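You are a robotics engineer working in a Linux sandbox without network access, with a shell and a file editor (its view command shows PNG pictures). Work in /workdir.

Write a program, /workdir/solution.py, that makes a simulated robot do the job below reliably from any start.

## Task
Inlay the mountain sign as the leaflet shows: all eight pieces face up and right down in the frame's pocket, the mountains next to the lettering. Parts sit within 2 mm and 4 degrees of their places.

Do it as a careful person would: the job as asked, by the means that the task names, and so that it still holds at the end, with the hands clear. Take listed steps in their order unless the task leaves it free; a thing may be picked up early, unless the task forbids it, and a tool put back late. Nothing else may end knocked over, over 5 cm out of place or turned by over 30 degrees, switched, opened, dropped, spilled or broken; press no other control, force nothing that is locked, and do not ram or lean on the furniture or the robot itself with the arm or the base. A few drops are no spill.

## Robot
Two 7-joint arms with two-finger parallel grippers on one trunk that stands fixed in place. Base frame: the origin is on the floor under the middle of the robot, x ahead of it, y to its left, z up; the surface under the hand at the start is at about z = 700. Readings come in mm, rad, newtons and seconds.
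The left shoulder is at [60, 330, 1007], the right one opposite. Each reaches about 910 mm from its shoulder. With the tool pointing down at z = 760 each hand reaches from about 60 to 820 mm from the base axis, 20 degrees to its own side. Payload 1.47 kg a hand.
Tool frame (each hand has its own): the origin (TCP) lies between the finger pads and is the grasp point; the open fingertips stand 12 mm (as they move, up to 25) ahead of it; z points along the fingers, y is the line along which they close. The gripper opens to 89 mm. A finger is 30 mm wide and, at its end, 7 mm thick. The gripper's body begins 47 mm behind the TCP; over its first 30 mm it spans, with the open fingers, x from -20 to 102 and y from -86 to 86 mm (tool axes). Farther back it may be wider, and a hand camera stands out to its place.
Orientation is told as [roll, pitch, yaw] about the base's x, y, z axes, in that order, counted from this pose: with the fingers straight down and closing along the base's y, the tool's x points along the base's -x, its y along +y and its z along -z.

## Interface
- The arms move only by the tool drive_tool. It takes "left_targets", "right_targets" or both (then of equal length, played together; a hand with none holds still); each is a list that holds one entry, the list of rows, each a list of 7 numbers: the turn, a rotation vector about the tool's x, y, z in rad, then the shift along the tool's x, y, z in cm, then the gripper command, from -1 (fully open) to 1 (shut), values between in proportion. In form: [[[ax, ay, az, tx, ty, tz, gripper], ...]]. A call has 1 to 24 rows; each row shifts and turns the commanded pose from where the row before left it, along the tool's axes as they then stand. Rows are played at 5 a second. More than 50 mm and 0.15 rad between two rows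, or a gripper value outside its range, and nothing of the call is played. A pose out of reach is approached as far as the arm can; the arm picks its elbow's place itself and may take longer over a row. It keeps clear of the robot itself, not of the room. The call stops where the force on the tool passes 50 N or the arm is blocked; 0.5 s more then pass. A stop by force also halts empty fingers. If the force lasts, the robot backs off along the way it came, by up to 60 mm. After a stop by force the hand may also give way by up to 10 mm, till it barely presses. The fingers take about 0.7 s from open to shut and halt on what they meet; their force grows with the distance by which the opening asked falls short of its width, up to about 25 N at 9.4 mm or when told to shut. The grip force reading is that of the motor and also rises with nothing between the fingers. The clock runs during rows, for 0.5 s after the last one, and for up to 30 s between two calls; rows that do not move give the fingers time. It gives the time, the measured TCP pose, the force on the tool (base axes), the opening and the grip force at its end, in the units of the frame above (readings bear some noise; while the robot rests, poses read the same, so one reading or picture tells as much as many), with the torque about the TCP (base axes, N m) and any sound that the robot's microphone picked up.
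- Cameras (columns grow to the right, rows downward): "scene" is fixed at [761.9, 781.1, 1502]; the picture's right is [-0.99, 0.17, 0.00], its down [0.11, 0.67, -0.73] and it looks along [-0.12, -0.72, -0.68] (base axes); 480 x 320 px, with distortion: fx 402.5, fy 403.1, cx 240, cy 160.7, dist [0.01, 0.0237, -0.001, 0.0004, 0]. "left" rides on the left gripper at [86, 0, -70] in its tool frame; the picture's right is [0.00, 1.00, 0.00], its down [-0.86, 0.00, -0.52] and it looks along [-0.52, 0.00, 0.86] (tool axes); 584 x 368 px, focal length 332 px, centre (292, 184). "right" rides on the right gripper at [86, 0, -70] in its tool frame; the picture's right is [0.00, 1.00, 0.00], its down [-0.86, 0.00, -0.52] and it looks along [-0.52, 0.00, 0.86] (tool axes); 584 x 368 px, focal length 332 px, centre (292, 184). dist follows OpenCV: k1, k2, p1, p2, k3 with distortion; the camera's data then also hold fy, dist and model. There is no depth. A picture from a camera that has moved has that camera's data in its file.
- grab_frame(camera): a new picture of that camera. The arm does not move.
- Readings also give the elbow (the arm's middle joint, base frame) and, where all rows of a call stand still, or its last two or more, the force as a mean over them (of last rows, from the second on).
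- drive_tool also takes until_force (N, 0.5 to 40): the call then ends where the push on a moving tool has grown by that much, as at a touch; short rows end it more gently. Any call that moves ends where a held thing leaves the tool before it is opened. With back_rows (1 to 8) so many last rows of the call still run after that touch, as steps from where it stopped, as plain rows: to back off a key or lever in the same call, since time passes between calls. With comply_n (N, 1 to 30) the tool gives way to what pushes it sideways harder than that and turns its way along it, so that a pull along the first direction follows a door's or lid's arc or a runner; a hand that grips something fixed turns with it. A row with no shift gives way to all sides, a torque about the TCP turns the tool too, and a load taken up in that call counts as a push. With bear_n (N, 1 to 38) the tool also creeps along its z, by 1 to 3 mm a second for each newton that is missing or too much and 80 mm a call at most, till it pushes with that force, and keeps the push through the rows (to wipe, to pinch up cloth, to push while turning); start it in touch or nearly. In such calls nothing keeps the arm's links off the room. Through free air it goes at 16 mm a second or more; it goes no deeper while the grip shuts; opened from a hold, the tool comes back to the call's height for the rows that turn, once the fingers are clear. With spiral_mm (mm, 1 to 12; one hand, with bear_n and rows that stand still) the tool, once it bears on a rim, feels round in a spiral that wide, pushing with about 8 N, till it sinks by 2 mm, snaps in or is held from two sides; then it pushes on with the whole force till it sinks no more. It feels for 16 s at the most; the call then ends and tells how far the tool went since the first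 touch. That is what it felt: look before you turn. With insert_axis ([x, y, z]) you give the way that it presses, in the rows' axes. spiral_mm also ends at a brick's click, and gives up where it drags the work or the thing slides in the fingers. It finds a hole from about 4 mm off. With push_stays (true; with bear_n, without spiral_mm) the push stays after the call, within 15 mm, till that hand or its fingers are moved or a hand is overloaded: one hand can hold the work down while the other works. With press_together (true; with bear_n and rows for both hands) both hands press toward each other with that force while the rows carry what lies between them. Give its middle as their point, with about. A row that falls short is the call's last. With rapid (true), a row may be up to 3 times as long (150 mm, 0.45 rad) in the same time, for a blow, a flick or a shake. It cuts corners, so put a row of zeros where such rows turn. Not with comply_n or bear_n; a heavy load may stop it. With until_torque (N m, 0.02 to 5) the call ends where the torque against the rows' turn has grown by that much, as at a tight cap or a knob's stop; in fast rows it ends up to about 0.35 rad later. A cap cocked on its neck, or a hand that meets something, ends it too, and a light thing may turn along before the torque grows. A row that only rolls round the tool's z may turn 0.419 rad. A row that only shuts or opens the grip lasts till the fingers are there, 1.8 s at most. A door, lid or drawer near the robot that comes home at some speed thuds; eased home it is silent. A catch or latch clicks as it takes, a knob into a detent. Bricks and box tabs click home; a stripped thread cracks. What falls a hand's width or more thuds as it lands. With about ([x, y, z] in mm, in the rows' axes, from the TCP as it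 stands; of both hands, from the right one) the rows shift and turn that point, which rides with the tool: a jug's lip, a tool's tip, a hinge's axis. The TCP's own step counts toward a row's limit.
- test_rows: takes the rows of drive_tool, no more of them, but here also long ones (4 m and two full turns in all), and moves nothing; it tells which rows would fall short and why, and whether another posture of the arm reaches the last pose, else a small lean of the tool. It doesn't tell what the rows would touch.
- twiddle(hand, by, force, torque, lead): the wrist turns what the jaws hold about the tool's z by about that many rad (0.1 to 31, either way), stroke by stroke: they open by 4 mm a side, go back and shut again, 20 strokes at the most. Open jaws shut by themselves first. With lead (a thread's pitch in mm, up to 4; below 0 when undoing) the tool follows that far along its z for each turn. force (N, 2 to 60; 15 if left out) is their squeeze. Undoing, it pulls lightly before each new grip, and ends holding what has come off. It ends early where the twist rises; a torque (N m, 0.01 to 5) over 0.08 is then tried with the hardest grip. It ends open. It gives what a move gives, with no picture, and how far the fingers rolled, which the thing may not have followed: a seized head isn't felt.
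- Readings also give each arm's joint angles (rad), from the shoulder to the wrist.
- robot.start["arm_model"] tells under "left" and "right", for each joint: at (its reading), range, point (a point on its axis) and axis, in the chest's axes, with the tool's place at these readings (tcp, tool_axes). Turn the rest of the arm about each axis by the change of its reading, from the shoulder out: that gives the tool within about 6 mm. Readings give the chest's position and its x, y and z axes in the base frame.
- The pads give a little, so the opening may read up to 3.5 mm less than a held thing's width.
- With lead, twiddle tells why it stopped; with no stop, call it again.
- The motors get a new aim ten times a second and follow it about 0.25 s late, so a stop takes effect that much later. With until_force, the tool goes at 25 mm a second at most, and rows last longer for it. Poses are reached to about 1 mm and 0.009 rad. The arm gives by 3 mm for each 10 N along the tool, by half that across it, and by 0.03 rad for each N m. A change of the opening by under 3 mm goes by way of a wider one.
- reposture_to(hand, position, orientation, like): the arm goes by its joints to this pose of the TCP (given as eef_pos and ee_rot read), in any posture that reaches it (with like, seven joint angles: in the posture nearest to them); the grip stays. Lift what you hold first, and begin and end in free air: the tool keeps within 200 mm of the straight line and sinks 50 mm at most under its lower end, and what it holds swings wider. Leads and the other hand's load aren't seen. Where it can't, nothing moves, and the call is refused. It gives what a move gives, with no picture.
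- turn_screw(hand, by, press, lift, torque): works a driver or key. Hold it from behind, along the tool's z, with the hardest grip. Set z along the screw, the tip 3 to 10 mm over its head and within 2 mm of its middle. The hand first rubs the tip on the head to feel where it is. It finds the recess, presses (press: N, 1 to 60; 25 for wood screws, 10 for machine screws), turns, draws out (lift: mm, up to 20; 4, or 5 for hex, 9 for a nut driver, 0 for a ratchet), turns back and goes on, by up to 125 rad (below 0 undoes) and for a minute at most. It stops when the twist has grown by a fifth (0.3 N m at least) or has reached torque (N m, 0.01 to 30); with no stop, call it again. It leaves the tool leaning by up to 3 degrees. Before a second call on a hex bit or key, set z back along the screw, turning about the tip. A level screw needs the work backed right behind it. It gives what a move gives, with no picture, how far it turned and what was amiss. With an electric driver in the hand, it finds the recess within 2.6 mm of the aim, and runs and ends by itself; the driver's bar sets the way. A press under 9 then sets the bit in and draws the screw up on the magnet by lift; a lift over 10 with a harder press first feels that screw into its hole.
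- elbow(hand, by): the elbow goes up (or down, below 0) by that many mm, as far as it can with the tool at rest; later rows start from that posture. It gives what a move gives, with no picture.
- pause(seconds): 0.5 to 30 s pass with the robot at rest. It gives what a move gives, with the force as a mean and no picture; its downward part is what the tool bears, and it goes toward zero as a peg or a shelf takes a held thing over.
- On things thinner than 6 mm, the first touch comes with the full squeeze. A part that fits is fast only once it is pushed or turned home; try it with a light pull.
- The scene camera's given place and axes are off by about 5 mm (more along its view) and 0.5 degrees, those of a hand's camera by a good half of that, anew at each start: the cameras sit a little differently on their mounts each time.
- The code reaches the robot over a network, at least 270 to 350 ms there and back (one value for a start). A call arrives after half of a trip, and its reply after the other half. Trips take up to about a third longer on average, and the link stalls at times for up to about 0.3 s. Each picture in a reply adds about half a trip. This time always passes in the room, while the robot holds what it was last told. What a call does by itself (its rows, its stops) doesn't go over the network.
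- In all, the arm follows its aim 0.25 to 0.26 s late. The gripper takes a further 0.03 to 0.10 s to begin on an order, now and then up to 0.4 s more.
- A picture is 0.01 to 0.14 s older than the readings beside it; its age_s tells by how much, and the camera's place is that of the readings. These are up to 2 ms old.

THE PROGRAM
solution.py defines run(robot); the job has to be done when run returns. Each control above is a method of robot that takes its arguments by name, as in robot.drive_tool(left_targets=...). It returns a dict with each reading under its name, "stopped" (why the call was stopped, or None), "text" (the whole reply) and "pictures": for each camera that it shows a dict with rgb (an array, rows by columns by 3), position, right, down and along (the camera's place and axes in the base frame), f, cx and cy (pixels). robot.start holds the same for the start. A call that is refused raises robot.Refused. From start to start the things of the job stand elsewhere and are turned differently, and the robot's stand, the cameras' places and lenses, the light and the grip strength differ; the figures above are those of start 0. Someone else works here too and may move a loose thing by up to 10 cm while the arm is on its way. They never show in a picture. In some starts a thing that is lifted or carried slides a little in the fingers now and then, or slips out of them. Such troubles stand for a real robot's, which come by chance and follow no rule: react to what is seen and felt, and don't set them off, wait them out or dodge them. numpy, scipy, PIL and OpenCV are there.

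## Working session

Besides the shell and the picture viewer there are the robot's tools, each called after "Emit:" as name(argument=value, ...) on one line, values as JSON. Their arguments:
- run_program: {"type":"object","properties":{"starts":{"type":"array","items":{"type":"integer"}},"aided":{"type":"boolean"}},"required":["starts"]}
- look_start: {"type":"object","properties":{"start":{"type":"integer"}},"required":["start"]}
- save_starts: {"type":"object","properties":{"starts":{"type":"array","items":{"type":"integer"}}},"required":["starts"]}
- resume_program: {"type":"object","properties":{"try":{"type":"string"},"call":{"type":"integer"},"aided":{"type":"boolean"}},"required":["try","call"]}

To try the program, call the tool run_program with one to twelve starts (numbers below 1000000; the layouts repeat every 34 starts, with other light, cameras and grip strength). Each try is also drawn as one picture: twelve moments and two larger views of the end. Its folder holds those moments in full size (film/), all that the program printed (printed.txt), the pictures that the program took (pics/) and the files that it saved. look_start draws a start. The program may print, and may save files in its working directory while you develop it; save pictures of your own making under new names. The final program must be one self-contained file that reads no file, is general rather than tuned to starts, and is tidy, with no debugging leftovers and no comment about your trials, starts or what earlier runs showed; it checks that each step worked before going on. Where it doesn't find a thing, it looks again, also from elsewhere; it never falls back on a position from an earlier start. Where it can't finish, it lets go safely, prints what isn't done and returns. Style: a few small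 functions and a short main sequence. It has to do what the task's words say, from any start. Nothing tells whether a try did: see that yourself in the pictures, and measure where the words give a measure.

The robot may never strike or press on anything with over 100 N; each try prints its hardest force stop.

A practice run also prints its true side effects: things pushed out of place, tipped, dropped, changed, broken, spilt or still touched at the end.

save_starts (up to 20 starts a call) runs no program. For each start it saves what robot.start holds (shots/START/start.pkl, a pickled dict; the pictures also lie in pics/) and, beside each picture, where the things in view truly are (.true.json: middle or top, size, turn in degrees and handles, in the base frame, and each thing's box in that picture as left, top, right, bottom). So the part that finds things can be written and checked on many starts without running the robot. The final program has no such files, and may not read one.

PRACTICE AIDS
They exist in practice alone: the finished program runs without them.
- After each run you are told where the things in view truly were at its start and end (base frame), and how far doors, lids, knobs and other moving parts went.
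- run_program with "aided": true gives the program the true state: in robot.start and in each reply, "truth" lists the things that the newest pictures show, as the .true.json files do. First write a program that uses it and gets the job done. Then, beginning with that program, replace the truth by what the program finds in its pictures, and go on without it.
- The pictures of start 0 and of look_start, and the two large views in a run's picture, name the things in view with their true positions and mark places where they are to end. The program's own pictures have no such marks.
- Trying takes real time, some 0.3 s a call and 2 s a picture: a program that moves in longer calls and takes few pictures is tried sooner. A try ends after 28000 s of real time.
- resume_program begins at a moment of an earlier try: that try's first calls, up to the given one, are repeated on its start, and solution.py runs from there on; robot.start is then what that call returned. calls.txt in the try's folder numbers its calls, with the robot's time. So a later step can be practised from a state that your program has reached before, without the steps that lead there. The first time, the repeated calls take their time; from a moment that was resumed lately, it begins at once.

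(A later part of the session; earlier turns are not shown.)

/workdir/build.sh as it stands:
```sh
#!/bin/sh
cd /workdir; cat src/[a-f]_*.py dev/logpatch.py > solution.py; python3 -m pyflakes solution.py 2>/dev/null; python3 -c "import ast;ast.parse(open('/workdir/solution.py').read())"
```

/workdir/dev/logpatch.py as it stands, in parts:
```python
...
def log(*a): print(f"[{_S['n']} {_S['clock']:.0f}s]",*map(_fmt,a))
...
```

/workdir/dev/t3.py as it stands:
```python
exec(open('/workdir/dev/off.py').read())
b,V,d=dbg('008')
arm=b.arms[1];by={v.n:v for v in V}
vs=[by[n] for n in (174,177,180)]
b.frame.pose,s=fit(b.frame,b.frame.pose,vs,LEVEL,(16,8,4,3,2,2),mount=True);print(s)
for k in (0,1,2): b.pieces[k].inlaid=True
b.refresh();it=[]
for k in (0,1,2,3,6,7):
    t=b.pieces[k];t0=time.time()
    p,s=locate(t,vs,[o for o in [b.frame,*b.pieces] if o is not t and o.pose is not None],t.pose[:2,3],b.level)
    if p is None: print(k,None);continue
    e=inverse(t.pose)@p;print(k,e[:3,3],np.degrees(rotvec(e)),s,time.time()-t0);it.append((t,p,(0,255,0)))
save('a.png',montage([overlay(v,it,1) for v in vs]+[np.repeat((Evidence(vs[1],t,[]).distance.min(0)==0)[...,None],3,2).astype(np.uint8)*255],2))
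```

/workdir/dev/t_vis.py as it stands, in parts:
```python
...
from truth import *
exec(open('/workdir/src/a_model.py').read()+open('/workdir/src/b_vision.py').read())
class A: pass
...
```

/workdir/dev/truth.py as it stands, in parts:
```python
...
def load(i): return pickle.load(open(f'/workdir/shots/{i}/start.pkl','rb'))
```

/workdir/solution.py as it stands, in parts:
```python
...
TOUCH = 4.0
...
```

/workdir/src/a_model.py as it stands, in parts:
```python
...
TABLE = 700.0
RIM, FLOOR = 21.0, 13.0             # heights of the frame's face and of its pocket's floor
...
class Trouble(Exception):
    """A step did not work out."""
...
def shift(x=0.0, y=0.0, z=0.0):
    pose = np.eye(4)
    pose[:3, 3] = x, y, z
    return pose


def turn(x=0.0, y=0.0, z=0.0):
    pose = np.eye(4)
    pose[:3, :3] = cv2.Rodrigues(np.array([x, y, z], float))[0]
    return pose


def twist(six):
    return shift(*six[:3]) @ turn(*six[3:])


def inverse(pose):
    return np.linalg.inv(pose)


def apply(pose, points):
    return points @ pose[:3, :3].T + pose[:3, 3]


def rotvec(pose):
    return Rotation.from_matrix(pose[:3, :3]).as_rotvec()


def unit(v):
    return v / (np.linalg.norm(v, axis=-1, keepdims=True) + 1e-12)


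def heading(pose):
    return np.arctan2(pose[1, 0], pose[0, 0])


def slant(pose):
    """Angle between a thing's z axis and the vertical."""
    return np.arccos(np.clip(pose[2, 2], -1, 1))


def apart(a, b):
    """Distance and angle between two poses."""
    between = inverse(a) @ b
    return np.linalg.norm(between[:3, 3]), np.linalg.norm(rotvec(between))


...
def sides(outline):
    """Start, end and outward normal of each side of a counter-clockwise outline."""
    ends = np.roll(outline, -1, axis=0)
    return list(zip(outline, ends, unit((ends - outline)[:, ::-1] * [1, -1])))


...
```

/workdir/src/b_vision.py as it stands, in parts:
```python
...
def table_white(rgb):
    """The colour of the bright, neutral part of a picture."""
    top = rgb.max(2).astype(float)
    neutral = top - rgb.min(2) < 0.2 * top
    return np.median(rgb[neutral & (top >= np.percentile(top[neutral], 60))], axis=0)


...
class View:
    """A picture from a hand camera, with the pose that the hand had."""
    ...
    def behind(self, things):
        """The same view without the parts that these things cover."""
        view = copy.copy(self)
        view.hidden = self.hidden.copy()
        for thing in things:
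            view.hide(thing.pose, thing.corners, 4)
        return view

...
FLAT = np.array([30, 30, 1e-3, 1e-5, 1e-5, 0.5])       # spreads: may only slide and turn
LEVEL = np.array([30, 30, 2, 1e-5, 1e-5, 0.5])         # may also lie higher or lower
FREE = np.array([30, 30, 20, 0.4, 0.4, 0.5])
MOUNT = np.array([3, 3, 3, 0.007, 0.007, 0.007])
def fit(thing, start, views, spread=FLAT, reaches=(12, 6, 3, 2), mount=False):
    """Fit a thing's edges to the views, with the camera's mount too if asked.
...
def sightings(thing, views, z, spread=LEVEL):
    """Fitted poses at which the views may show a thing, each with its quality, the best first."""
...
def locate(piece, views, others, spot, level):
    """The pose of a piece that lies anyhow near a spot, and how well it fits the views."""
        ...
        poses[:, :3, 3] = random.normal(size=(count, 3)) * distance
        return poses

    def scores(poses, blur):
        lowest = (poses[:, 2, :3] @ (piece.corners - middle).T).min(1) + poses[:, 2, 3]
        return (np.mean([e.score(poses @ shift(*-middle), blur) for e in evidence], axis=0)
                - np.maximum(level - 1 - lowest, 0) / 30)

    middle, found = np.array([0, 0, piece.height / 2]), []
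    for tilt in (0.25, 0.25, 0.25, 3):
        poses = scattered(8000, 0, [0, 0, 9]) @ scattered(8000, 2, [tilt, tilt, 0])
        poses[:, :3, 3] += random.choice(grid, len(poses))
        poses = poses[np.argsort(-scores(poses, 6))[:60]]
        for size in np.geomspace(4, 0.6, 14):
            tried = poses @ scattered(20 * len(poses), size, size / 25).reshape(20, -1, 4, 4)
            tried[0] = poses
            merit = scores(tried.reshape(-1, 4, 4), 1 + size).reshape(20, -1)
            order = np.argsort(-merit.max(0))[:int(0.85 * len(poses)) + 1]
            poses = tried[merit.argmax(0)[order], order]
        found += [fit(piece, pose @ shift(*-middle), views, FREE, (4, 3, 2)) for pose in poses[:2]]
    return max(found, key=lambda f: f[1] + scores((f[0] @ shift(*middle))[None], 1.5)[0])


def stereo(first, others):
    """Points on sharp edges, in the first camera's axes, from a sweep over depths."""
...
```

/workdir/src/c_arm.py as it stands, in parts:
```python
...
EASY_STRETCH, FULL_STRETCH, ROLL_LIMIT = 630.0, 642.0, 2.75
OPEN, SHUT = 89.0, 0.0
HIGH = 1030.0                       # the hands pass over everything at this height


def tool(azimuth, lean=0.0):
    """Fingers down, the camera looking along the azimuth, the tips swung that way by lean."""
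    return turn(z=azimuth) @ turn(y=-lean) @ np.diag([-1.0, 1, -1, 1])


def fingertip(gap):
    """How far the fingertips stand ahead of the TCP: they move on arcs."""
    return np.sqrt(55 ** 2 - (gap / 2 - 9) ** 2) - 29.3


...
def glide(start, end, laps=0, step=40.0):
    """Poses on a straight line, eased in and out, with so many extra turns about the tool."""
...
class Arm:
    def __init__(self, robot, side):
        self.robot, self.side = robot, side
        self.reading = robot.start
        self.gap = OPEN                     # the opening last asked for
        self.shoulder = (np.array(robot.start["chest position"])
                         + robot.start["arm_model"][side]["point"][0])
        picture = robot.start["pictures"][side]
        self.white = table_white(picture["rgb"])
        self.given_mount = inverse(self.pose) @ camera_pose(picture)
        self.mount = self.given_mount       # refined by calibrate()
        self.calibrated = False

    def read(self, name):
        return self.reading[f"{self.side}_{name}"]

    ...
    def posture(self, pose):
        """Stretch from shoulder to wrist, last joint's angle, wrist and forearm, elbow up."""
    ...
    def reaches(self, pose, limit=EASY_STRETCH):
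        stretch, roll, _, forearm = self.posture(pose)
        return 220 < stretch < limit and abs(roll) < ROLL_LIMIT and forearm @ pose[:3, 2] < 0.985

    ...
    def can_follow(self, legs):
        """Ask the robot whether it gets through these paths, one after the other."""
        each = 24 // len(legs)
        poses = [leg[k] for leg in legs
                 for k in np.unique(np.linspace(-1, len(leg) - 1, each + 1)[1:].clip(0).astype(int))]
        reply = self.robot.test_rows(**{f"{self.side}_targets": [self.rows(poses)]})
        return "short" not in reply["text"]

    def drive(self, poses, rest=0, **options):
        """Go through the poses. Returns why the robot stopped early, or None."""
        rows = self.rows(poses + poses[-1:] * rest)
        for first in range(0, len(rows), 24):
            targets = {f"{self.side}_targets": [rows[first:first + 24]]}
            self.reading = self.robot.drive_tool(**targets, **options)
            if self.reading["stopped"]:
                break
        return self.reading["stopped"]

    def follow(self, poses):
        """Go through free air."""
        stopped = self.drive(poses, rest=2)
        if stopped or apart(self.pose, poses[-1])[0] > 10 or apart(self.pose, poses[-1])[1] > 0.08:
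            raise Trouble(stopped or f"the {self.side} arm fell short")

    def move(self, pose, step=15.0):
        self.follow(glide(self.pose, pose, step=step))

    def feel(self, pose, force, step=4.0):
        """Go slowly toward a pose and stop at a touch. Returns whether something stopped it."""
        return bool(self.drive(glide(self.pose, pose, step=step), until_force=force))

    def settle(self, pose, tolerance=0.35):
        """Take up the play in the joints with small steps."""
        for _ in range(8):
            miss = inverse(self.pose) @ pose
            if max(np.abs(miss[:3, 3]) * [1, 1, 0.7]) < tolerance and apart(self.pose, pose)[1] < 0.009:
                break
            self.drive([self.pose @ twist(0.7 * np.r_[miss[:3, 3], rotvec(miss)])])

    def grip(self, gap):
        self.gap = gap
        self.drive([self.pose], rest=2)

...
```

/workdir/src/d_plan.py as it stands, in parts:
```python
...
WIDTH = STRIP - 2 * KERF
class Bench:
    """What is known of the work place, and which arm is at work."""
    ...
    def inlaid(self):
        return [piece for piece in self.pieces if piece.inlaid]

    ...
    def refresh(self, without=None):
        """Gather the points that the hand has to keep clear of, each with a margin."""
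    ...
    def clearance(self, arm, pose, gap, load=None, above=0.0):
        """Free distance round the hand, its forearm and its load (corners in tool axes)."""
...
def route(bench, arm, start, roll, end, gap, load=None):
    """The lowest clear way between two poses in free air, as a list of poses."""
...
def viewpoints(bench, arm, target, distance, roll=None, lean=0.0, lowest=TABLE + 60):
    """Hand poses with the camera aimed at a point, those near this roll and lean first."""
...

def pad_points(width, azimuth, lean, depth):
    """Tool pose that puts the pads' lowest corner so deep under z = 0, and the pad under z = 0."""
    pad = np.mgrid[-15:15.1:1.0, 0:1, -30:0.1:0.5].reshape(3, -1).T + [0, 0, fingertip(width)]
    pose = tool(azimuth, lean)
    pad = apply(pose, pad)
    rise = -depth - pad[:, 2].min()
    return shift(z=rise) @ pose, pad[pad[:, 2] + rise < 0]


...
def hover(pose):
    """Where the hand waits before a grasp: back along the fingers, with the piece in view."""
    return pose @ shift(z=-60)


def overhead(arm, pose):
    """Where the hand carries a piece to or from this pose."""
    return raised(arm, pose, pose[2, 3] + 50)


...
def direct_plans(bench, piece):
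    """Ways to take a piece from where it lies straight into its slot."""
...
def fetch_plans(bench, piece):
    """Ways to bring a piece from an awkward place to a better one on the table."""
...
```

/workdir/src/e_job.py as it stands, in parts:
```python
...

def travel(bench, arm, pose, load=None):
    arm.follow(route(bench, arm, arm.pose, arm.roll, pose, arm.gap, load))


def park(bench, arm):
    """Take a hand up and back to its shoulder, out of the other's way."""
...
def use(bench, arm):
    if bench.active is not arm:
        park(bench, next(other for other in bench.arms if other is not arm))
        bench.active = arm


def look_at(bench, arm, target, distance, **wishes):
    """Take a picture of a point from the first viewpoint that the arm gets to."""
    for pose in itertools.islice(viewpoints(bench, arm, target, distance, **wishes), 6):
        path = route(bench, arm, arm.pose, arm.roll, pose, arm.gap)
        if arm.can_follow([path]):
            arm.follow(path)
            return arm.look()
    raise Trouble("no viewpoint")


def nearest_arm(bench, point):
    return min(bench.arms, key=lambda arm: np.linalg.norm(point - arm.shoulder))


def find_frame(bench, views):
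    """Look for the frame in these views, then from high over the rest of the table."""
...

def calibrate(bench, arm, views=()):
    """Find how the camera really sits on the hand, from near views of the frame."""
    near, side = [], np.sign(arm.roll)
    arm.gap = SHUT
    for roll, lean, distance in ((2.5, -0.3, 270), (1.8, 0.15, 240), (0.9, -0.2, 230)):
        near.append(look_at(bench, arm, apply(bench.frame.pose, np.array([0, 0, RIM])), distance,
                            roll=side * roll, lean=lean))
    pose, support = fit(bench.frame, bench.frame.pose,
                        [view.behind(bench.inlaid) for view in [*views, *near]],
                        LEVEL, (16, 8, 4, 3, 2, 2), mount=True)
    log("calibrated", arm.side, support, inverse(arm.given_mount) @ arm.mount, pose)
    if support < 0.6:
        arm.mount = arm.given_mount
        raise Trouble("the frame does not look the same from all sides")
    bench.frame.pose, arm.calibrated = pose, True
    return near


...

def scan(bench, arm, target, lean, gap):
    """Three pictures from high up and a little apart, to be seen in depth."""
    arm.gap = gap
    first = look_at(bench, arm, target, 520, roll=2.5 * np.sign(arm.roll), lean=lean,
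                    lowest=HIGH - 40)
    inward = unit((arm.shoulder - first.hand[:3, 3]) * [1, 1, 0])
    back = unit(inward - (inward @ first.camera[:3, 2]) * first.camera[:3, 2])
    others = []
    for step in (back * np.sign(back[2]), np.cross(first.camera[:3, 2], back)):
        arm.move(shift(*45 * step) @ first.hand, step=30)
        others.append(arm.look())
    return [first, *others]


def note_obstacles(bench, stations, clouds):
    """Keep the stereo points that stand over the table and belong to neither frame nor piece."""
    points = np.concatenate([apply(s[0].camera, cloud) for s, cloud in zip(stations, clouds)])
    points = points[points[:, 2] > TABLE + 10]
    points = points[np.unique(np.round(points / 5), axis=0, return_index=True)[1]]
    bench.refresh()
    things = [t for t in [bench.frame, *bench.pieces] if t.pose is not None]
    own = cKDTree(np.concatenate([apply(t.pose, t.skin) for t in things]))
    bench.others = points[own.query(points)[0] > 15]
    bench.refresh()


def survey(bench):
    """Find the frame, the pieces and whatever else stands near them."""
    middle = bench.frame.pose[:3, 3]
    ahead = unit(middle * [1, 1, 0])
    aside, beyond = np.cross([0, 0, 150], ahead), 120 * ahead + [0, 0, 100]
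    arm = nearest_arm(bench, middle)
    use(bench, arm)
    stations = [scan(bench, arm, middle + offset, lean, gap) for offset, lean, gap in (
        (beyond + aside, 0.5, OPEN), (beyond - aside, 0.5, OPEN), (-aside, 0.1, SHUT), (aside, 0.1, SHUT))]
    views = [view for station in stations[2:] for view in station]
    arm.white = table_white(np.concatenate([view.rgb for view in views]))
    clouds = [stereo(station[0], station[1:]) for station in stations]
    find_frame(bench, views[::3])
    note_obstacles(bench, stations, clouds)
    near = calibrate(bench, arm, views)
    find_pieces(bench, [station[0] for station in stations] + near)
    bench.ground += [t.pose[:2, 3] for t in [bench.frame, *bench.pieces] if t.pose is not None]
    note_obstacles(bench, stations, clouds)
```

View /workdir/dev/a.png

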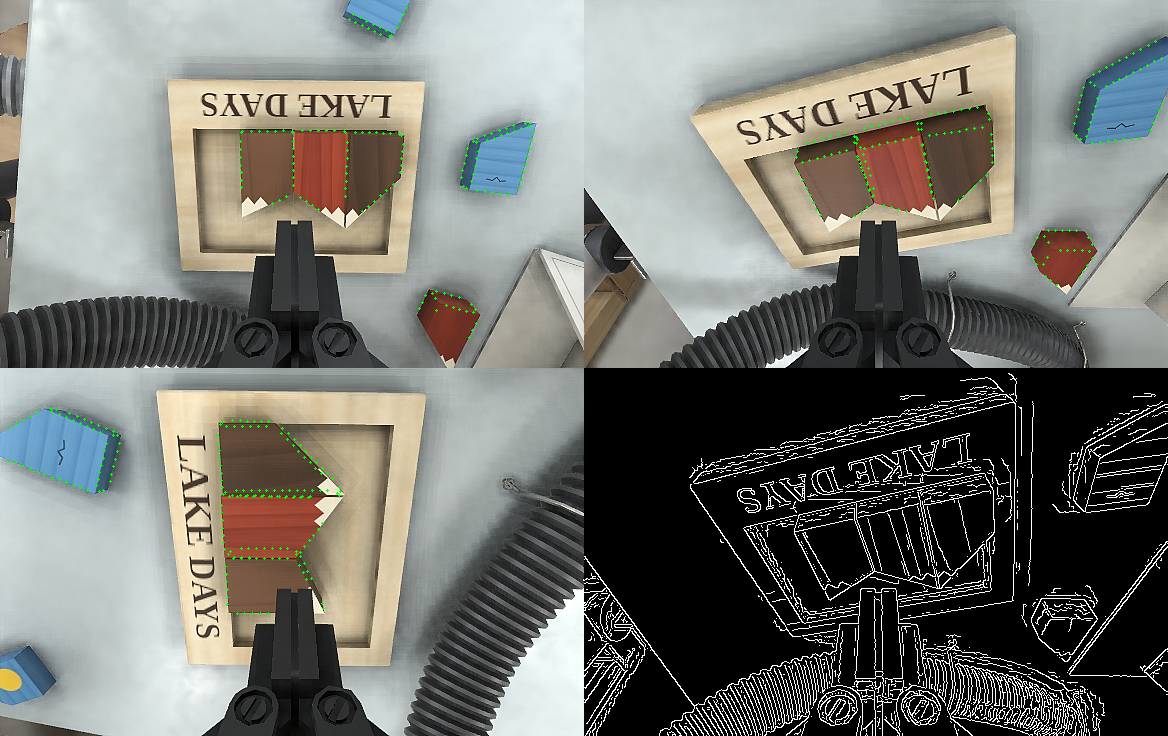

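```bash
cd /workdir; python3 - <<'E'
s=open('src/b_vision.py').read()
s=s.replace("""        found += [fit(piece, pose @ shift(*-middle), views, FREE, (4, 3, 2)) for pose in poses[:2]]
""","""        found += [fit(face if slant(pose) < 1 else piece, pose @ shift(*-middle), views, FREE, (4, 3, 2))
                  for pose in poses[:2]]
""")
s=s.replace("""    middle, found = np.array([0, 0, piece.height / 2]), []
""","""    middle, found = np.array([0, 0, piece.height / 2]), []
    face = copy.copy(piece)                 # the lower edges may be hidden in the pocket
    face.edges = piece.edges[::3]
""")
open('src/b_vision.py','w').write(s)

s=open('src/c_arm.py').read()
s=s.replace("""        self.calibrated = False
""","""        self.calibrated = False
        self.load = None                    # the piece in the fingers
""")
s=s.replace("""            if self.reading["stopped"]:
                break
""","""            if self.load and ("left the tool" in (self.reading["stopped"] or "") or not self.holding):
                self.load.pose = self.pose @ inverse(self.load.grasp)
                name, self.load = self.load.name, None
                raise Trouble(f"the {name} slipped out of the fingers")
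            if self.reading["stopped"]:
                break
""")
s=s.replace("""        self.gap = gap
        self.drive([self.pose], rest=2)""","""        self.gap, self.load = gap, None
        self.drive([self.pose], rest=2)""")
s=s.replace("if max(np.abs(miss[:3, 3]) * [1, 1, 0.7]) < tolerance","if max(np.abs(miss[:3, 3]) * [1, 1, 0.6]) < tolerance")
s=s.replace("""            self.drive([self.pose @ twist(0.7""","""            log("    miss", miss[:3, 3], np.degrees(rotvec(miss)))
            self.drive([self.pose @ twist(0.7""")
open('src/c_arm.py','w').write(s)

s=open('src/d_plan.py').read()
s=s.replace("def pad_points(",'''def touching(bench, arm, point):
    """The handiest clear pose of the hand with the shut fingertips on a point."""
    found = []
    for azimuth, lean in itertools.product(np.arange(16) * np.pi / 8, (0, 0.15, -0.15, 0.3, -0.3)):
        pose = tool(heading(bench.frame.pose) + azimuth, lean)
        tip = np.array([12 * np.sign(lean), 0, fingertip(SHUT)])
        pose = shift(*point - apply(pose, tip) + [0, 0, 3 * np.sin(abs(lean))]) @ pose
        if arm.reaches(pose, EASY_STRETCH + 5) and arm.reaches(shift(z=40) @ pose, FULL_STRETCH):
            found.append((abs(arm.posture(pose)[1] - arm.roll) + 4 * abs(lean), pose))
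    for _, pose in sorted(found, key=lambda f: f[0]):
        if bench.clearance(arm, pose, SHUT, above=point[2] + 3) > 2:
            return pose
    raise Trouble("no room for the fingertips")


def pad_points(''')
open('src/d_plan.py','w').write(s)

s=open('src/e_job.py').read()
s=s.replace("""def travel(bench, arm, pose, load=None):
    arm.follow(route(bench, arm, arm.pose, arm.roll, pose, arm.gap, load))
""","""def way_to(bench, arm, pose):
    if arm.load is None:
        return route(bench, arm, arm.pose, arm.roll, pose, arm.gap)
    corners = apply(inverse(arm.load.grasp), arm.load.corners)
    return route(bench, arm, arm.pose, arm.roll, pose, arm.read("finger_gap"), corners)


def travel(bench, arm, pose):
    arm.follow(way_to(bench, arm, pose))
""")
s=s.replace("        path = route(bench, arm, arm.pose, arm.roll, pose, arm.gap)\n","        path = way_to(bench, arm, pose)\n")
a=s.index("def calibrate(");b=s.index("def scan(")
s=s[:a]+'''def circle(bench, arm, target, distance):
    """Three near pictures of a point from different sides."""
    arm.gap, side = SHUT, np.sign(arm.roll)
    return [look_at(bench, arm, target, distance * share, roll=side * roll, lean=lean)
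            for roll, lean, share in ((0.9, -0.2, 1.0), (1.8, 0.15, 1.0), (2.5, -0.3, 1.1))]


def touch(bench, arm, point, above):
    """Feel down onto a point with the shut fingertips. Returns how much higher they stop."""
    pose = touching(bench, arm, point)
    arm.gap = SHUT
    travel(bench, arm, shift(z=above) @ pose)
    arm.feel(shift(z=-9) @ pose, TOUCH, step=2.0)
    log("touched", arm.pose[2, 3] - pose[2, 3], arm.read("wrist_force"), arm.reading["stopped"])
    return arm.pose[2, 3] - pose[2, 3]


def calibrate(bench, arm, views=()):
    """Find how the camera sits on the hand, from near views of the frame and a touch on it."""
    frame = bench.frame
    near = circle(bench, arm, apply(frame.pose, np.array([0, 0, RIM])), 240)
    views = [view.behind(bench.inlaid) for view in [*views, *near]]
    pose, support = fit(frame, frame.pose, views, LEVEL, (16, 8, 4, 3, 2, 2), mount=True)
    if support < 0.6:
        arm.mount = arm.given_mount
        raise Trouble("the frame does not look the same from all sides")
    frame.pose = pose
    bench.refresh()
    height = touch(bench, arm, apply(pose, np.array([0, -64, RIM])), 20)
    arm.move(overhead(arm, arm.pose))
    if abs(height) > 5:
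        raise Trouble("the frame does not feel as high as it looks")
    frame.pose, support = fit(frame, shift(z=height) @ pose, views, FLAT, (16, 8, 4, 3, 2, 2), mount=True)
    log("calibrated", arm.side, support, inverse(arm.given_mount) @ arm.mount, frame.pose)
    arm.calibrated = True
    return near


def find_pieces(bench, views):
    """Give each loose piece that lies flat in view the best sighting that fits no other better."""
    loose = [piece for piece in bench.pieces if not piece.inlaid]
    found = [(score, piece, pose) for piece in loose
             for score, pose in sightings(piece, views, bench.level, FLAT)]
    seen = []
    for score, piece, pose in sorted(found, key=lambda f: -f[0]):
        if score > 0.72 and piece not in seen and all(apart(pose, p.pose)[0] > 25 for p in seen + bench.inlaid):
            log("found", piece.name, score, pose)
            piece.pose = pose
            seen.append(piece)
    own = [apply(t.pose, t.skin) for t in [bench.frame, *seen]]
    bench.others = bench.others[cKDTree(np.concatenate(own)).query(bench.others)[0] > 15]
    bench.ground += [t.pose[:2, 3] for t in [bench.frame, *seen]]
    bench.refresh()
    return seen


'''+s[b:]
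a=s.index("def note_obstacles(")
s=s[:a]+'''def note_obstacles(bench, stations, clouds):
    """Keep the stereo points that stand over the table and don't belong to the frame."""
    points = np.concatenate([apply(s[0].camera, cloud) for s, cloud in zip(stations, clouds)])
    points = points[points[:, 2] > TABLE + 10]
    points = points[np.unique(np.round(points / 5), axis=0, return_index=True)[1]]
    bench.others = points[cKDTree(apply(bench.frame.pose, bench.frame.skin)).query(points)[0] > 15]
    bench.refresh()


def survey(bench):
    """Find the frame, the pieces and whatever else stands near them."""
    middle = bench.frame.pose[:3, 3]
    ahead = unit(middle * [1, 1, 0])
    aside, beyond = np.cross([0, 0, 150], ahead), 120 * ahead + [0, 0, 100]
    arm = nearest_arm(bench, middle)
    use(bench, arm)
    stations = [scan(bench, arm, middle + offset, lean, gap) for offset, lean, gap in (
        (beyond + aside, 0.5, OPEN), (beyond - aside, 0.5, OPEN),
        (-aside - 50 * ahead, 0.1, SHUT), (aside - 50 * ahead, 0.1, SHUT))]
    views = [view for station in stations[2:] for view in station]
    arm.white = table_white(np.concatenate([view.rgb for view in views]))
    clouds = [stereo(station[0], station[1:]) for station in stations]
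    find_frame(bench, views[::3])
    note_obstacles(bench, stations, clouds)
    near = calibrate(bench, arm, views)
    note_obstacles(bench, stations, clouds)
    find_pieces(bench, [station[0] for station in stations] + near)


def seek(bench, piece):
    """Find a piece again, where it was last and else all round the frame."""
    spots = [apply(bench.frame.pose, 210 * np.array([np.cos(angle), np.sin(angle), 0]))
             for angle in np.arange(6) * np.pi / 3 - np.pi / 2]
    for spot in spots if piece.pose is None else [piece.pose[:3, 3], *spots]:
        target = np.r_[spot[:2], bench.level + RIM]
        arm = next((arm for arm in (bench.active, *bench.arms)
                    if list(viewpoints(bench, arm, target, 300))), None)
        if arm is None:
            continue
        ready(bench, arm)
        views = circle(bench, arm, target, 280)
        if piece in find_pieces(bench, views):
            return
        others = [t for t in [bench.frame, *bench.pieces] if t is not piece and t.pose is not None]
        pose, support = locate(piece, views, others, spot[:2], bench.level)
        log("located", piece.name, support, pose, None if pose is None else inverse(bench.frame.pose @ piece.slot) @ pose)
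        if support > 0.7:
            piece.pose = pose
            return bench.refresh()
    raise Trouble(f"the {piece.name} is not in sight")


def ready(bench, arm):
    use(bench, arm)
    if not arm.calibrated:
        calibrate(bench, arm)


'''
open('src/e_job.py','w').write(s)
s=open('src/c_arm.py').read()
s=s.replace("OPEN, SHUT = 89.0, 0.0\n","OPEN, SHUT = 89.0, 0.0\nTOUCH = 4.0                         # newtons\n")
open('src/c_arm.py','w').write(s)
E
cat > src/f_work.py <<'E'
# ---------------------------------------------------------------- handling the pieces

# Offsets from each piece's slot along the frame's x and y: where it comes down beside its
# neighbours, where it enters the pocket after easing them aside, and where it is let go.
WAYS_IN = {False: [((1.5, 1.5), (1.5, 1.5), (-0.5, -0.6)),
                   ((2.5, 1.5), (-0.5, 1.5), (-0.5, -0.6)),
                   ((2.5, 1.5), (-0.7, 1.5), (-0.7, -0.6)),
                   ((3.0, 1.5), (-0.7, 1.5), (-0.2, -0.6))],
           True: [((-3.0, 1.5), (0.9, -0.7), (0.0, 0.0)),
                  ((2.5, 4.5), (0.3, -1.1), (0.0, 0.0)),
                  ((2.5, 4.5), (0.0, -1.1), (0.0, 0.0)),
                  ((3.5, 1.5), (-0.6, -0.6), (0.0, 0.0))]}
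HELD = np.array([1, 1, 1, 0.01, 0.003, 0.003])          # spreads of a piece that sits fast


def track(thing, pose, view, spread, least=0.6):
    """The pose of a thing that is where it is expected, or nearly so."""
    fits = [fit(thing, pose, [view], spread, (4, 3, 2))]
    if fits[0][1] < 0.8:
        fits.append(fit(thing, pose, [view], FREE if spread is HELD else spread, (24, 12, 6, 4, 3, 2)))
    found, support = max(fits, key=lambda f: f[1] + 0.08 * (f is fits[0]))
    log("  track", thing.name, [f[1] for f in fits], inverse(pose) @ found)
    if support < least:
        raise Trouble(f"the {thing.name} is not where it was")
    return found


def choose_plan(bench, piece):
    """The best plan for which the robot itself says that it gets through the poses."""
    bench.refresh(without=piece)
    for plan in itertools.chain(direct_plans(bench, piece)[:6], fetch_plans(bench, piece)):
        arm = plan.arm
        bench.refresh()
        ready(bench, arm)
        bench.refresh(without=piece)
        take = piece.pose @ plan.grasp
        leave = (bench.frame.pose @ piece.slot if plan.goal is None else plan.goal) @ plan.grasp
        come = route(bench, arm, arm.pose, arm.roll, hover(take), plan.gap)
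        carry = route(bench, arm, overhead(arm, take), arm.posture(take)[1], overhead(arm, leave),
                      plan.width, apply(inverse(plan.grasp), piece.corners))
        log("PLAN", piece.name, arm.side, plan.cost, plan.gap, plan.grasp, plan.goal)
        if arm.can_follow([come, [take], [overhead(arm, take), *carry], [leave]]):
            return plan
    raise Trouble(f"no way to get hold of the {piece.name}")


def watch(arm):
    """See how the piece sits in the fingers. Returns the view."""
    view, piece = arm.look(), arm.load
    piece.pose = track(piece, view.hand @ inverse(piece.grasp), view, HELD, 0.5)
    piece.grasp = inverse(piece.pose) @ view.hand
    return view


def pick(bench, piece, plan):
    arm = plan.arm
    arm.gap = plan.gap
    travel(bench, arm, hover(piece.pose @ plan.grasp))
    view = arm.look()
    if abs(piece.pose[2, 3] - bench.level) < 2 and slant(piece.pose) < 0.05:
        flat = shift(*piece.pose[:2, 3], bench.level) @ turn(z=heading(piece.pose))
        piece.pose = track(piece, flat, view, FLAT, 0.7)
    pose = piece.pose @ plan.grasp
    arm.move(pose @ shift(z=-35))
    if arm.feel(pose, TOUCH):
        raise Trouble(f"the fingers met something beside the {piece.name}")
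    arm.settle(pose, 0.5)
    piece.grasp = inverse(piece.pose) @ arm.pose
    arm.grip(SHUT)
    log("gripped", arm.read("finger_gap"), plan.width, inverse(plan.grasp) @ piece.grasp)
    if not -5 < arm.read("finger_gap") - plan.width < 3:
        arm.grip(plan.gap)
        raise Trouble(f"the fingers missed the {piece.name}")
    arm.load = piece
    arm.move(overhead(arm, arm.pose), step=12)
    watch(arm)


def lay(bench, arm, place, gap):
    """Set the held piece down on the table and let go of it."""
    piece = arm.load
    travel(bench, arm, overhead(arm, place @ piece.grasp))
    arm.move(shift(z=28) @ place @ piece.grasp)
    arm.feel(shift(z=5) @ place @ piece.grasp, TOUCH)
    arm.feel(shift(z=-3) @ place @ piece.grasp, TOUCH, step=1.0)
    log("laid", inverse(place) @ arm.pose @ inverse(piece.grasp))
    piece.pose = place
    arm.grip(gap)
    arm.move(hover(arm.pose))


def insert(bench, arm):
    """Start the held piece into its slot and let go of it there."""
    def hand(offset, height):
        return bench.frame.pose @ shift(*offset, RIM - FLOOR + height) @ piece.slot @ piece.grasp

    def look():
        view = watch(arm).behind([piece, *bench.inlaid])
        bench.frame.pose = track(bench.frame, bench.frame.pose, view, SETTLED)
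        bench.refresh(without=piece)

    def where():
        return inverse(hand((0, 0), 0) @ inverse(piece.grasp)) @ arm.pose @ inverse(piece.grasp), arm.read("wrist_force"), bool(arm.reading["stopped"])

    piece = arm.load
    beside, aim, rest = WAYS_IN[piece.sky][piece.strip]
    travel(bench, arm, overhead(arm, hand(beside, FLOOR - RIM)))
    for _ in range(4):
        look()
        arm.move(hand(beside, 20))
        arm.settle(hand(beside, 20), 0.7)
        if not arm.feel(hand(beside, 3), TOUCH, step=3.0):
            look()
            arm.feel(hand(aim, 2), 2 * TOUCH, step=1.5)
            arm.settle(hand(aim, 1.5))
            log("aimed", *where())
            arm.feel(hand(aim, -3.2), TOUCH, step=1.0)
        height = arm.pose[2, 3] - hand(aim, 0)[2, 3]
        log("entered", *where())
        if height < -1.5:
            arm.feel(hand(rest, min(height + 0.7, -1.8)), TOUCH, step=1.0)
            log("rested", *where())
            piece.pose = bench.frame.pose @ piece.slot
            arm.grip(WIDTH + 7)
            return arm.move(shift(z=14) @ arm.pose)
        arm.move(shift(z=22 - height) @ arm.pose)
    raise Trouble(f"the {piece.name} does not go into its slot")


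def press(bench, arm, piece):
    """Push a piece home with the shut fingertips, and feel that it is right down."""
    spot, slot = np.array([0, 4 * piece.sky, piece.height]), bench.frame.pose @ piece.slot
    bench.refresh(without=piece)
    start, home = apply(piece.pose, spot), apply(slot, spot)
    height = touch(bench, arm, start, 16) + start[2] - home[2]
    if height > 1.5 and apart(piece.pose, slot)[0] > 1:
        slid = shift(*home[:2]) @ turn(z=heading(inverse(piece.pose) @ slot)) @ shift(*-start[:2])
        arm.drive(glide(arm.pose, slid @ arm.pose, step=1.0), rest=3, bear_n=TOUCH)
        height = apply(arm.pose, np.array([(x, 0, fingertip(SHUT)) for x in (-15, 15)]))[:, 2].min() - home[2]
        log("slid", height, arm.read("wrist_force"))
    arm.move(overhead(arm, arm.pose))
    if abs(height) > 1.5:
        raise Trouble(f"the {piece.name} is not right down")
    piece.inlaid = True


def advance(bench, piece):
    """Inlay a piece, or first bring it to a place from where that can be done."""
    distance, angle = apart(piece.pose, bench.frame.pose @ piece.slot)
    if distance < 9 and angle < 0.3:
        return press(bench, bench.active, piece)
    plan = choose_plan(bench, piece)
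    arm, origin = plan.arm, piece.pose
    try:
        pick(bench, piece, plan)
        if plan.goal is None:
            insert(bench, arm)
        else:
            return lay(bench, arm, plan.goal, plan.gap)
    except Trouble as trouble:
        log("TROUBLE", trouble)
        arm.move(overhead(arm, arm.pose))
        if arm.load:
            lay(bench, arm, origin, plan.gap)
        raise
    press(bench, arm, piece)


def run(robot):
    bench = Bench(robot)
    find_frame(bench, [View(arm, robot.start["pictures"][arm.side]) for arm in bench.arms])
    survey(bench)
    troubles = 0
    for piece in bench.pieces:
        doubt = piece.pose is None
        while troubles < 5 and not piece.inlaid:
            try:
                bench.refresh()
                if doubt:
                    seek(bench, piece)
                doubt = False
                advance(bench, piece)
            except Trouble as trouble:
                print(f"Looking again: {trouble}.")
                troubles, doubt = troubles + 1, True
    park(bench, bench.active)
    for piece in bench.pieces:
        if not piece.inlaid:
            print(f"Not done: the {piece.name} is not inlaid.")
E
sed -i 's/^FREE = np.array/SETTLED = np.array([30, 30, 0.1, 1e-5, 1e-5, 0.5])\nFREE = np.array/' src/b_vision.py
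python3 dev/t3.py; ./build.sh
```

```text
0.9057017543859649
0 [0.79 2.69 1.25] [1.63 1.47 0.32] 0.7692307692307693 3.1133813858032227
1 [1.27 0.76 0.22] [-0.01 -0.79  0.22] 0.9855072463768116 3.1754887104034424
2 [1.93 1.39 0.52] [ 0.83 -2.98  0.47] 0.9516129032258065 3.468494176864624
3 [ 0.15 -0.54 -1.32] [0.17 1.15 1.05] 0.9565217391304348 3.536665439605713
6 [-0.19  0.43 -1.53] [0.78 1.09 0.56] 1.0 3.5320680141448975
7 [-0.14 -0.25 -1.84] [-0.6  -0.14 -0.03] 1.0 3.5477452278137207
```

Emit:
run_program(starts=[0,17,21])

```text
start 0: the program ran to its end; ended at 371 s after 186 calls; force stops 0; side effects: none; picture: runs/009_start0/film.png
truly, at the start (base frame, mm): maple sign frame middle [589.0, -118.0, 710.0], turned -121.0 degrees; brown mountain piece middle [486.0, -264.0, 712.0], turned 119.0 degrees; blue sky piece middle [370.0, -93.0, 709.0], turned -105.0 degrees; red mountain piece middle [585.0, 115.0, 712.0], turned -136.0 degrees; blue sky piece middle [648.0, 180.0, 709.0], turned -112.0 degrees; brown mountain piece middle [425.0, -29.0, 712.0], turned -149.0 degrees; blue sky piece middle [654.0, 36.0, 709.0], turned -126.0 degrees; red mountain piece middle [782.0, -72.0, 712.0], turned -137.0 degrees; blue sky piece middle [490.0, 20.0, 709.0], turned -143.0 degrees; cast cap lifter middle [745.0, 147.0, 711.0], turned -121.0 degrees
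truly, at the end (base frame, mm): maple sign frame middle [589.0, -118.0, 710.0], turned -121.0 degrees; brown mountain piece middle [615.0, -64.0, 725.0], turned -121.0 degrees; blue sky piece middle [370.0, -93.0, 709.0], turned -105.0 degrees; red mountain piece middle [595.0, -98.0, 725.0], turned -121.0 degrees; blue sky piece middle [648.0, 180.0, 709.0], turned -112.0 degrees; brown mountain piece middle [570.0, -130.0, 725.0], turned -121.0 degrees; blue sky piece middle [654.0, 36.0, 709.0], turned -126.0 degrees; red mountain piece middle [782.0, -72.0, 712.0], turned -137.0 degrees; blue sky piece middle [490.0, 20.0, 709.0], turned -143.0 degrees
truly, parts that move: sanding disc turns from 0 (shut) to 360 (open) degrees: 0 at the start, 0 to 0 on the way, 0 at the end
 yaw -0.0 tilt -0.0,0.0>
[137 264s]     miss [0.26 0.93 0.93] [-0.01 -0.06  0.05]
[140 268s]   track brown mountain piece 3 [0.84] <-0.1 0.2 -0.1 yaw -0.0 tilt 0.0,0.1>
[140 268s]   track frame [0.83] <0.1 0.1 0.0 yaw -0.0 tilt -0.0,0.0>
[141 270s] aimed <-0.4 1.5 1.9 yaw 0.1 tilt 0.0,0.0> [0.30 0.80 -0.50] False
[142 272s] entered <-0.6 1.4 -2.9 yaw 0.1 tilt 0.0,0.0> [-0.50 -0.30 0.10] False
[143 274s] rested <-0.7 -0.0 -2.0 yaw 0.1 tilt 0.1,0.1> [1.00 -0.20 -0.80] False
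[147 283s] touched -0.33 [-0.20 -0.10 1.00] stopped in row 12 (right hand): the force on the tool changed by as mu
Looking again: no clear way.
[150 293s]   at right <745.2 -100.5 893.2 az -135.2 z 0.40,0.40> stretch 542 roll -0.95/-1.25
[153 299s]   at right <699.8 -41.9 878.5 az -15.0 z 0.14,-0.04> stretch 607 roll -2.38/-2.66
[157 302s] found blue sky piece 3 0.93 <657.5 34.3 699.7 yaw -125.9 tilt -0.0,-0.0>
[157 302s] found red mountain piece 4 0.92 <777.6 -65.3 699.7 yaw -137.4 tilt -0.0,0.0>
Looking again: no clear way.
[159 313s]   at right <745.0 -101.9 891.8 az -135.2 z 0.40,0.40> stretch 541 roll -0.95/-1.26
[162 318s]   at right <698.8 -41.7 880.7 az -15.0 z 0.14,-0.04> stretch 608 roll -2.38/-2.66
[166 321s] found blue sky piece 3 0.92 <657.5 34.1 699.7 yaw -126.0 tilt -0.0,-0.0>
[166 321s] found red mountain piece 4 0.90 <777.7 -65.5 699.7 yaw -137.3 tilt -0.0,0.0>
Looking again: no clear way.
[168 332s]   at right <745.1 -102.4 892.9 az -135.1 z 0.40,0.39> stretch 542 roll -0.94/-1.25
[171 338s]   at right <698.5 -42.5 880.0 az -15.0 z 0.14,-0.04> stretch 607 roll -2.38/-2.66
[175 340s] found blue sky piece 3 0.91 <657.5 34.3 699.7 yaw -126.1 tilt -0.0,-0.0>
[175 340s] found red mountain piece 4 0.89 <777.6 -65.3 699.7 yaw -137.1 tilt -0.0,0.0>
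Looking again: no clear way.
[177 351s]   at right <744.6 -101.2 892.6 az -135.1 z 0.40,0.40> stretch 542 roll -0.95/-1.25
[180 356s]   at right <699.1 -42.9 879.0 az -15.1 z 0.15,-0.04> stretch 606 roll -2.38/-2.66
[184 359s] found blue sky piece 3 0.87 <658.1 33.9 699.7 yaw -126.2 tilt -0.0,-0.0>
[184 359s] found red mountain piece 4 0.87 <778.0 -65.4 699.7 yaw -137.1 tilt 0.0,0.0>
Looking again: no clear way.
[186 371s]   at right <299.6 -345.6 1039.2 az -30.0 z 0.00,0.00> stretch 324 roll -2.69/-2.15
Not done: the red mountain piece 4 is not inlaid.
Not done: the blue sky piece 1 is not inlaid.
Not done: the blue sky piece 2 is not inlaid.
Not done: the blue sky piece 3 is not inlaid.
Not done: the blue sky piece 4 is not inlaid.

start 17: the program ran to its end; ended at 412 s after 222 calls; force stops 0; side effects: none; picture: runs/009_start17/film.png
truly, at the start (base frame, mm): maple sign frame middle [647.0, -112.0, 710.0], turned -133.0 degrees; brown mountain piece middle [560.0, -246.0, 712.0], turned -108.0 degrees; blue sky piece middle [455.0, -144.0, 709.0], turned -110.0 degrees; red mountain piece middle [631.0, 91.0, 712.0], turned -145.0 degrees; blue sky piece middle [717.0, 187.0, 709.0], turned -114.0 degrees; brown mountain piece middle [477.0, -29.0, 712.0], turned -121.0 degrees; blue sky piece middle [763.0, 18.0, 709.0], turned -132.0 degrees; red mountain piece middle [851.0, -50.0, 712.0], turned -146.0 degrees; blue sky piece middle [562.0, 0.0, 709.0], turned -146.0 degrees; cast cap lifter middle [816.0, 147.0, 711.0], turned -121.0 degrees
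truly, at the end (base frame, mm): maple sign frame middle [646.0, -112.0, 710.0], turned -133.0 degrees; brown mountain piece middle [684.0, -64.0, 725.0], turned -132.0 degrees; blue sky piece middle [455.0, -144.0, 709.0], turned -110.0 degrees; red mountain piece middle [656.0, -93.0, 725.0], turned -133.0 degrees; blue sky piece middle [717.0, 187.0, 709.0], turned -114.0 degrees; brown mountain piece middle [625.0, -120.0, 725.0], turned -133.0 degrees; blue sky piece middle [763.0, 18.0, 709.0], turned -132.0 degrees; red mountain piece middle [851.0, -50.0, 712.0], turned -146.0 degrees; blue sky piece middle [562.0, 0.0, 709.0], turned -146.0 degrees
00] <0.1 0.1 0.1 yaw -0.0 tilt 0.0,0.0>
[184 332s]     miss [-0.17 -0.76  0.58] [ 0.19 -0.16 -0.07]
[185 334s]     miss [-0.37  0.93  0.38] [ 0.19 -0.16 -0.07]
[186 334s] aimed <-0.7 1.4 2.0 yaw -0.1 tilt -0.2,-0.2> [0.30 -0.40 0.30] False
[187 337s] entered <-0.3 1.3 -4.0 yaw 0.6 tilt 0.1,0.2> [0.10 0.40 0.00] False
[188 338s] rested <-0.4 0.2 -3.0 yaw -0.0 tilt -0.2,-0.1> [0.70 -1.30 -1.10] False
[192 347s] touched -0.15 [0.00 -0.60 0.00] stopped in row 12 (right hand): the force on the tool changed by as mu
Looking again: no way to get hold of the red mountain piece 4.
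[195 353s]   at right <802.2 -46.4 897.2 az -179.9 z 0.56,0.00> stretch 606 roll 0.66/0.46
[198 359s]   at right <764.8 -122.9 861.0 az 45.2 z 0.24,0.24> stretch 593 roll 2.45/2.25
[201 365s]   at right <780.9 -30.1 918.6 az 164.7 z 0.62,-0.17> stretch 602 roll 1.18/0.91
[202 365s] found blue sky piece 3 0.91 <765.9 15.9 699.6 yaw -131.7 tilt -0.0,-0.0>
[202 365s] found blue sky piece 2 0.90 <720.6 182.5 699.6 yaw -113.8 tilt -0.0,-0.0>
[202 365s] found red mountain piece 4 0.85 <848.5 -42.9 699.6 yaw -146.6 tilt 0.0,-0.0>
Looking again: no way to get hold of the red mountain piece 4.
[207 378s]   at right <763.7 -121.4 861.7 az 45.2 z 0.24,0.24> stretch 594 roll 2.45/2.26
[210 384s]   at right <780.4 -30.1 918.6 az 164.6 z 0.62,-0.17> stretch 602 roll 1.19/0.93
[211 384s] found blue sky piece 3 0.92 <765.9 16.0 699.6 yaw -131.6 tilt -0.0,-0.0>
[211 384s] found blue sky piece 2 0.88 <720.6 182.5 699.6 yaw -114.4 tilt -0.0,-0.0>
[211 384s] found red mountain piece 4 0.84 <848.3 -42.9 699.6 yaw -146.6 tilt 0.0,-0.0>
Looking again: no way to get hold of the red mountain piece 4.
[216 396s]   at right <763.5 -122.0 861.1 az 45.4 z 0.24,0.24> stretch 592 roll 2.45/2.27
[219 402s]   at right <781.8 -29.6 920.3 az 164.7 z 0.62,-0.17> stretch 604 roll 1.18/0.93
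[220 402s] found blue sky piece 3 0.88 <766.0 16.0 699.6 yaw -131.5 tilt -0.0,-0.0>
[220 402s] found blue sky piece 2 0.88 <720.8 182.9 699.6 yaw -114.0 tilt -0.0,0.0>
[220 402s] found red mountain piece 4 0.82 <848.5 -42.8 699.6 yaw -147.6 tilt 0.0,-0.0>
Looking again: no way to get hold of the red mountain piece 4.
[222 412s]   at right <300.1 -347.0 1039.5 az 119.9 z -0.00,-0.00> stretch 325 roll 0.98/1.46
Not done: the red mountain piece 4 is not inlaid.
Not done: the blue sky piece 1 is not inlaid.
Not done: the blue sky piece 2 is not inlaid.
Not done: the blue sky piece 3 is not inlaid.
Not done: the blue sky piece 4 is not inlaid.

start 21: the program crashed; ended at 52 s after 37 calls; force stops 0; side effects: none; picture: runs/009_start21/film.png
truly, at the start (base frame, mm): maple sign frame middle [454.0, 284.0, 710.0], turned -89.0 degrees; brown mountain piece middle [409.0, 113.0, 712.0], turned -107.0 degrees; blue sky piece middle [303.0, 108.0, 709.0], turned -79.0 degrees; red mountain piece middle [271.0, 444.0, 712.0], turned -109.0 degrees; blue sky piece middle [280.0, 521.0, 709.0], turned -83.0 degrees; brown mountain piece middle [302.0, 213.0, 712.0], turned -91.0 degrees; blue sky piece middle [362.0, 458.0, 709.0], turned -105.0 degrees; red mountain piece middle [480.0, 428.0, 712.0], turned -77.0 degrees; blue sky piece middle [291.0, 315.0, 709.0], turned -80.0 degrees; cast cap lifter middle [373.0, 581.0, 711.0], turned -76.0 degrees; leaflet middle [559.0, 695.0, 833.0], turned -92.0 degrees; cast cap lifter middle [393.0, 690.0, 711.0], turned -88.0 degrees
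truly, at the end (base frame, mm): maple sign frame middle [454.0, 284.0, 710.0], turned -89.0 degrees; brown mountain piece middle [409.0, 113.0, 712.0], turned -107.0 degrees; blue sky piece middle [303.0, 108.0, 709.0], turned -79.0 degrees; red mountain piece middle [271.0, 444.0, 712.0], turned -109.0 degrees; blue sky piece middle [280.0, 521.0, 709.0], turned -83.0 degrees; brown mountain piece middle [302.0, 213.0, 712.0], turned -91.0 degrees; blue sky piece middle [362.0, 458.0, 709.0], turned -105.0 degrees; red mountain piece middle [480.0, 428.0, 712.0], turned -77.0 degrees; blue sky piece middle [291.0, 315.0, 709.0], turned -80.0 degrees; hose cuff middle [390.0, -725.0, 859.0], turned -90.0 degrees
row 8: the arm would meet the robot's body; short by 21.0 mm and 0.052 rad; no clear posture reaches the last pose from here; it does with the tool turned by [-0.209, 0.14, -0.087] rad about the base axes)
[5 10s]   at left <134.1 472.5 1042.0 az 0.1 z 0.48,0.00> stretch 262 roll -1.63/-2.16
[12 20s]   at left <339.6 386.9 1041.9 az -30.0 z 0.41,-0.24> stretch 272 roll -2.08/-2.11
[26 39s]   at left <112.7 379.3 1056.1 az 0.2 z 0.09,0.00> stretch 291 roll -2.70/-2.13
[31 44s] frame [0.88 0.00 0.00 0.00 0.00 0.00 0.00 0.00]
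  test: left hand would fall short: row 3 (row 3: the arm would meet the robot's body; short by 17.0 mm and 0.105 rad; another posture of the arm reaches the last pose)
  test: left hand would fall short: row 3 (row 3: the arm would meet the robot's body; short by 23.0 mm and 0.122 rad; another posture of the arm reaches the last pose)
  test: left hand would fall short: row 3 (row 3: the arm would meet the robot's body; short by 9.0 mm and 0.052 rad; another posture of the arm reaches the last pose)
  test: left hand would fall short: row 3 (row 3: the arm would meet the robot's body; short by 25.0 mm and 0.122 rad; another posture of the arm reaches the last pose)
  test: left hand would fall short: row 3 (row 3: the arm would meet the robot's body; short by 7.0 mm and 0.052 rad; another posture of the arm reaches the last pose)
  test: left hand would fall short: row 2 (row 2: the arm would meet the robot's body; short by 7.0 mm and 0.035 rad; another posture of the arm reaches the last pose)
Traceback (most recent call last):
  File "solution.py", line 1432, in run
    try: _run(_Proxy(robot))
         ~~~~^^^^^^^^^^^^^^^
  File "solution.py", line 1366, in run
    survey(bench)
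    ~~~~~~^^^^^^^
  File "solution.py", line 1161, in survey
    near = calibrate(bench, arm, views)
  File "solution.py", line 1087, in calibrate
    near = circle(bench, arm, apply(frame.pose, np.array([0, 0, RIM])), 240)
  File "solution.py", line 1070, in circle
    return [look_at(bench, arm, target, distance * share, roll=side * roll, lean=lean)
            ~~~~~~~^^^^^^^^^^^^^^^^^^^^^^^^^^^^^^^^^^^^^^^^^^^^^^^^^^^^^^^^^^^^^^^^^^^
  File "solution.py", line 1042, in look_at
    raise Trouble("no viewpoint")
<run_path>.Trouble: no viewpoint
```

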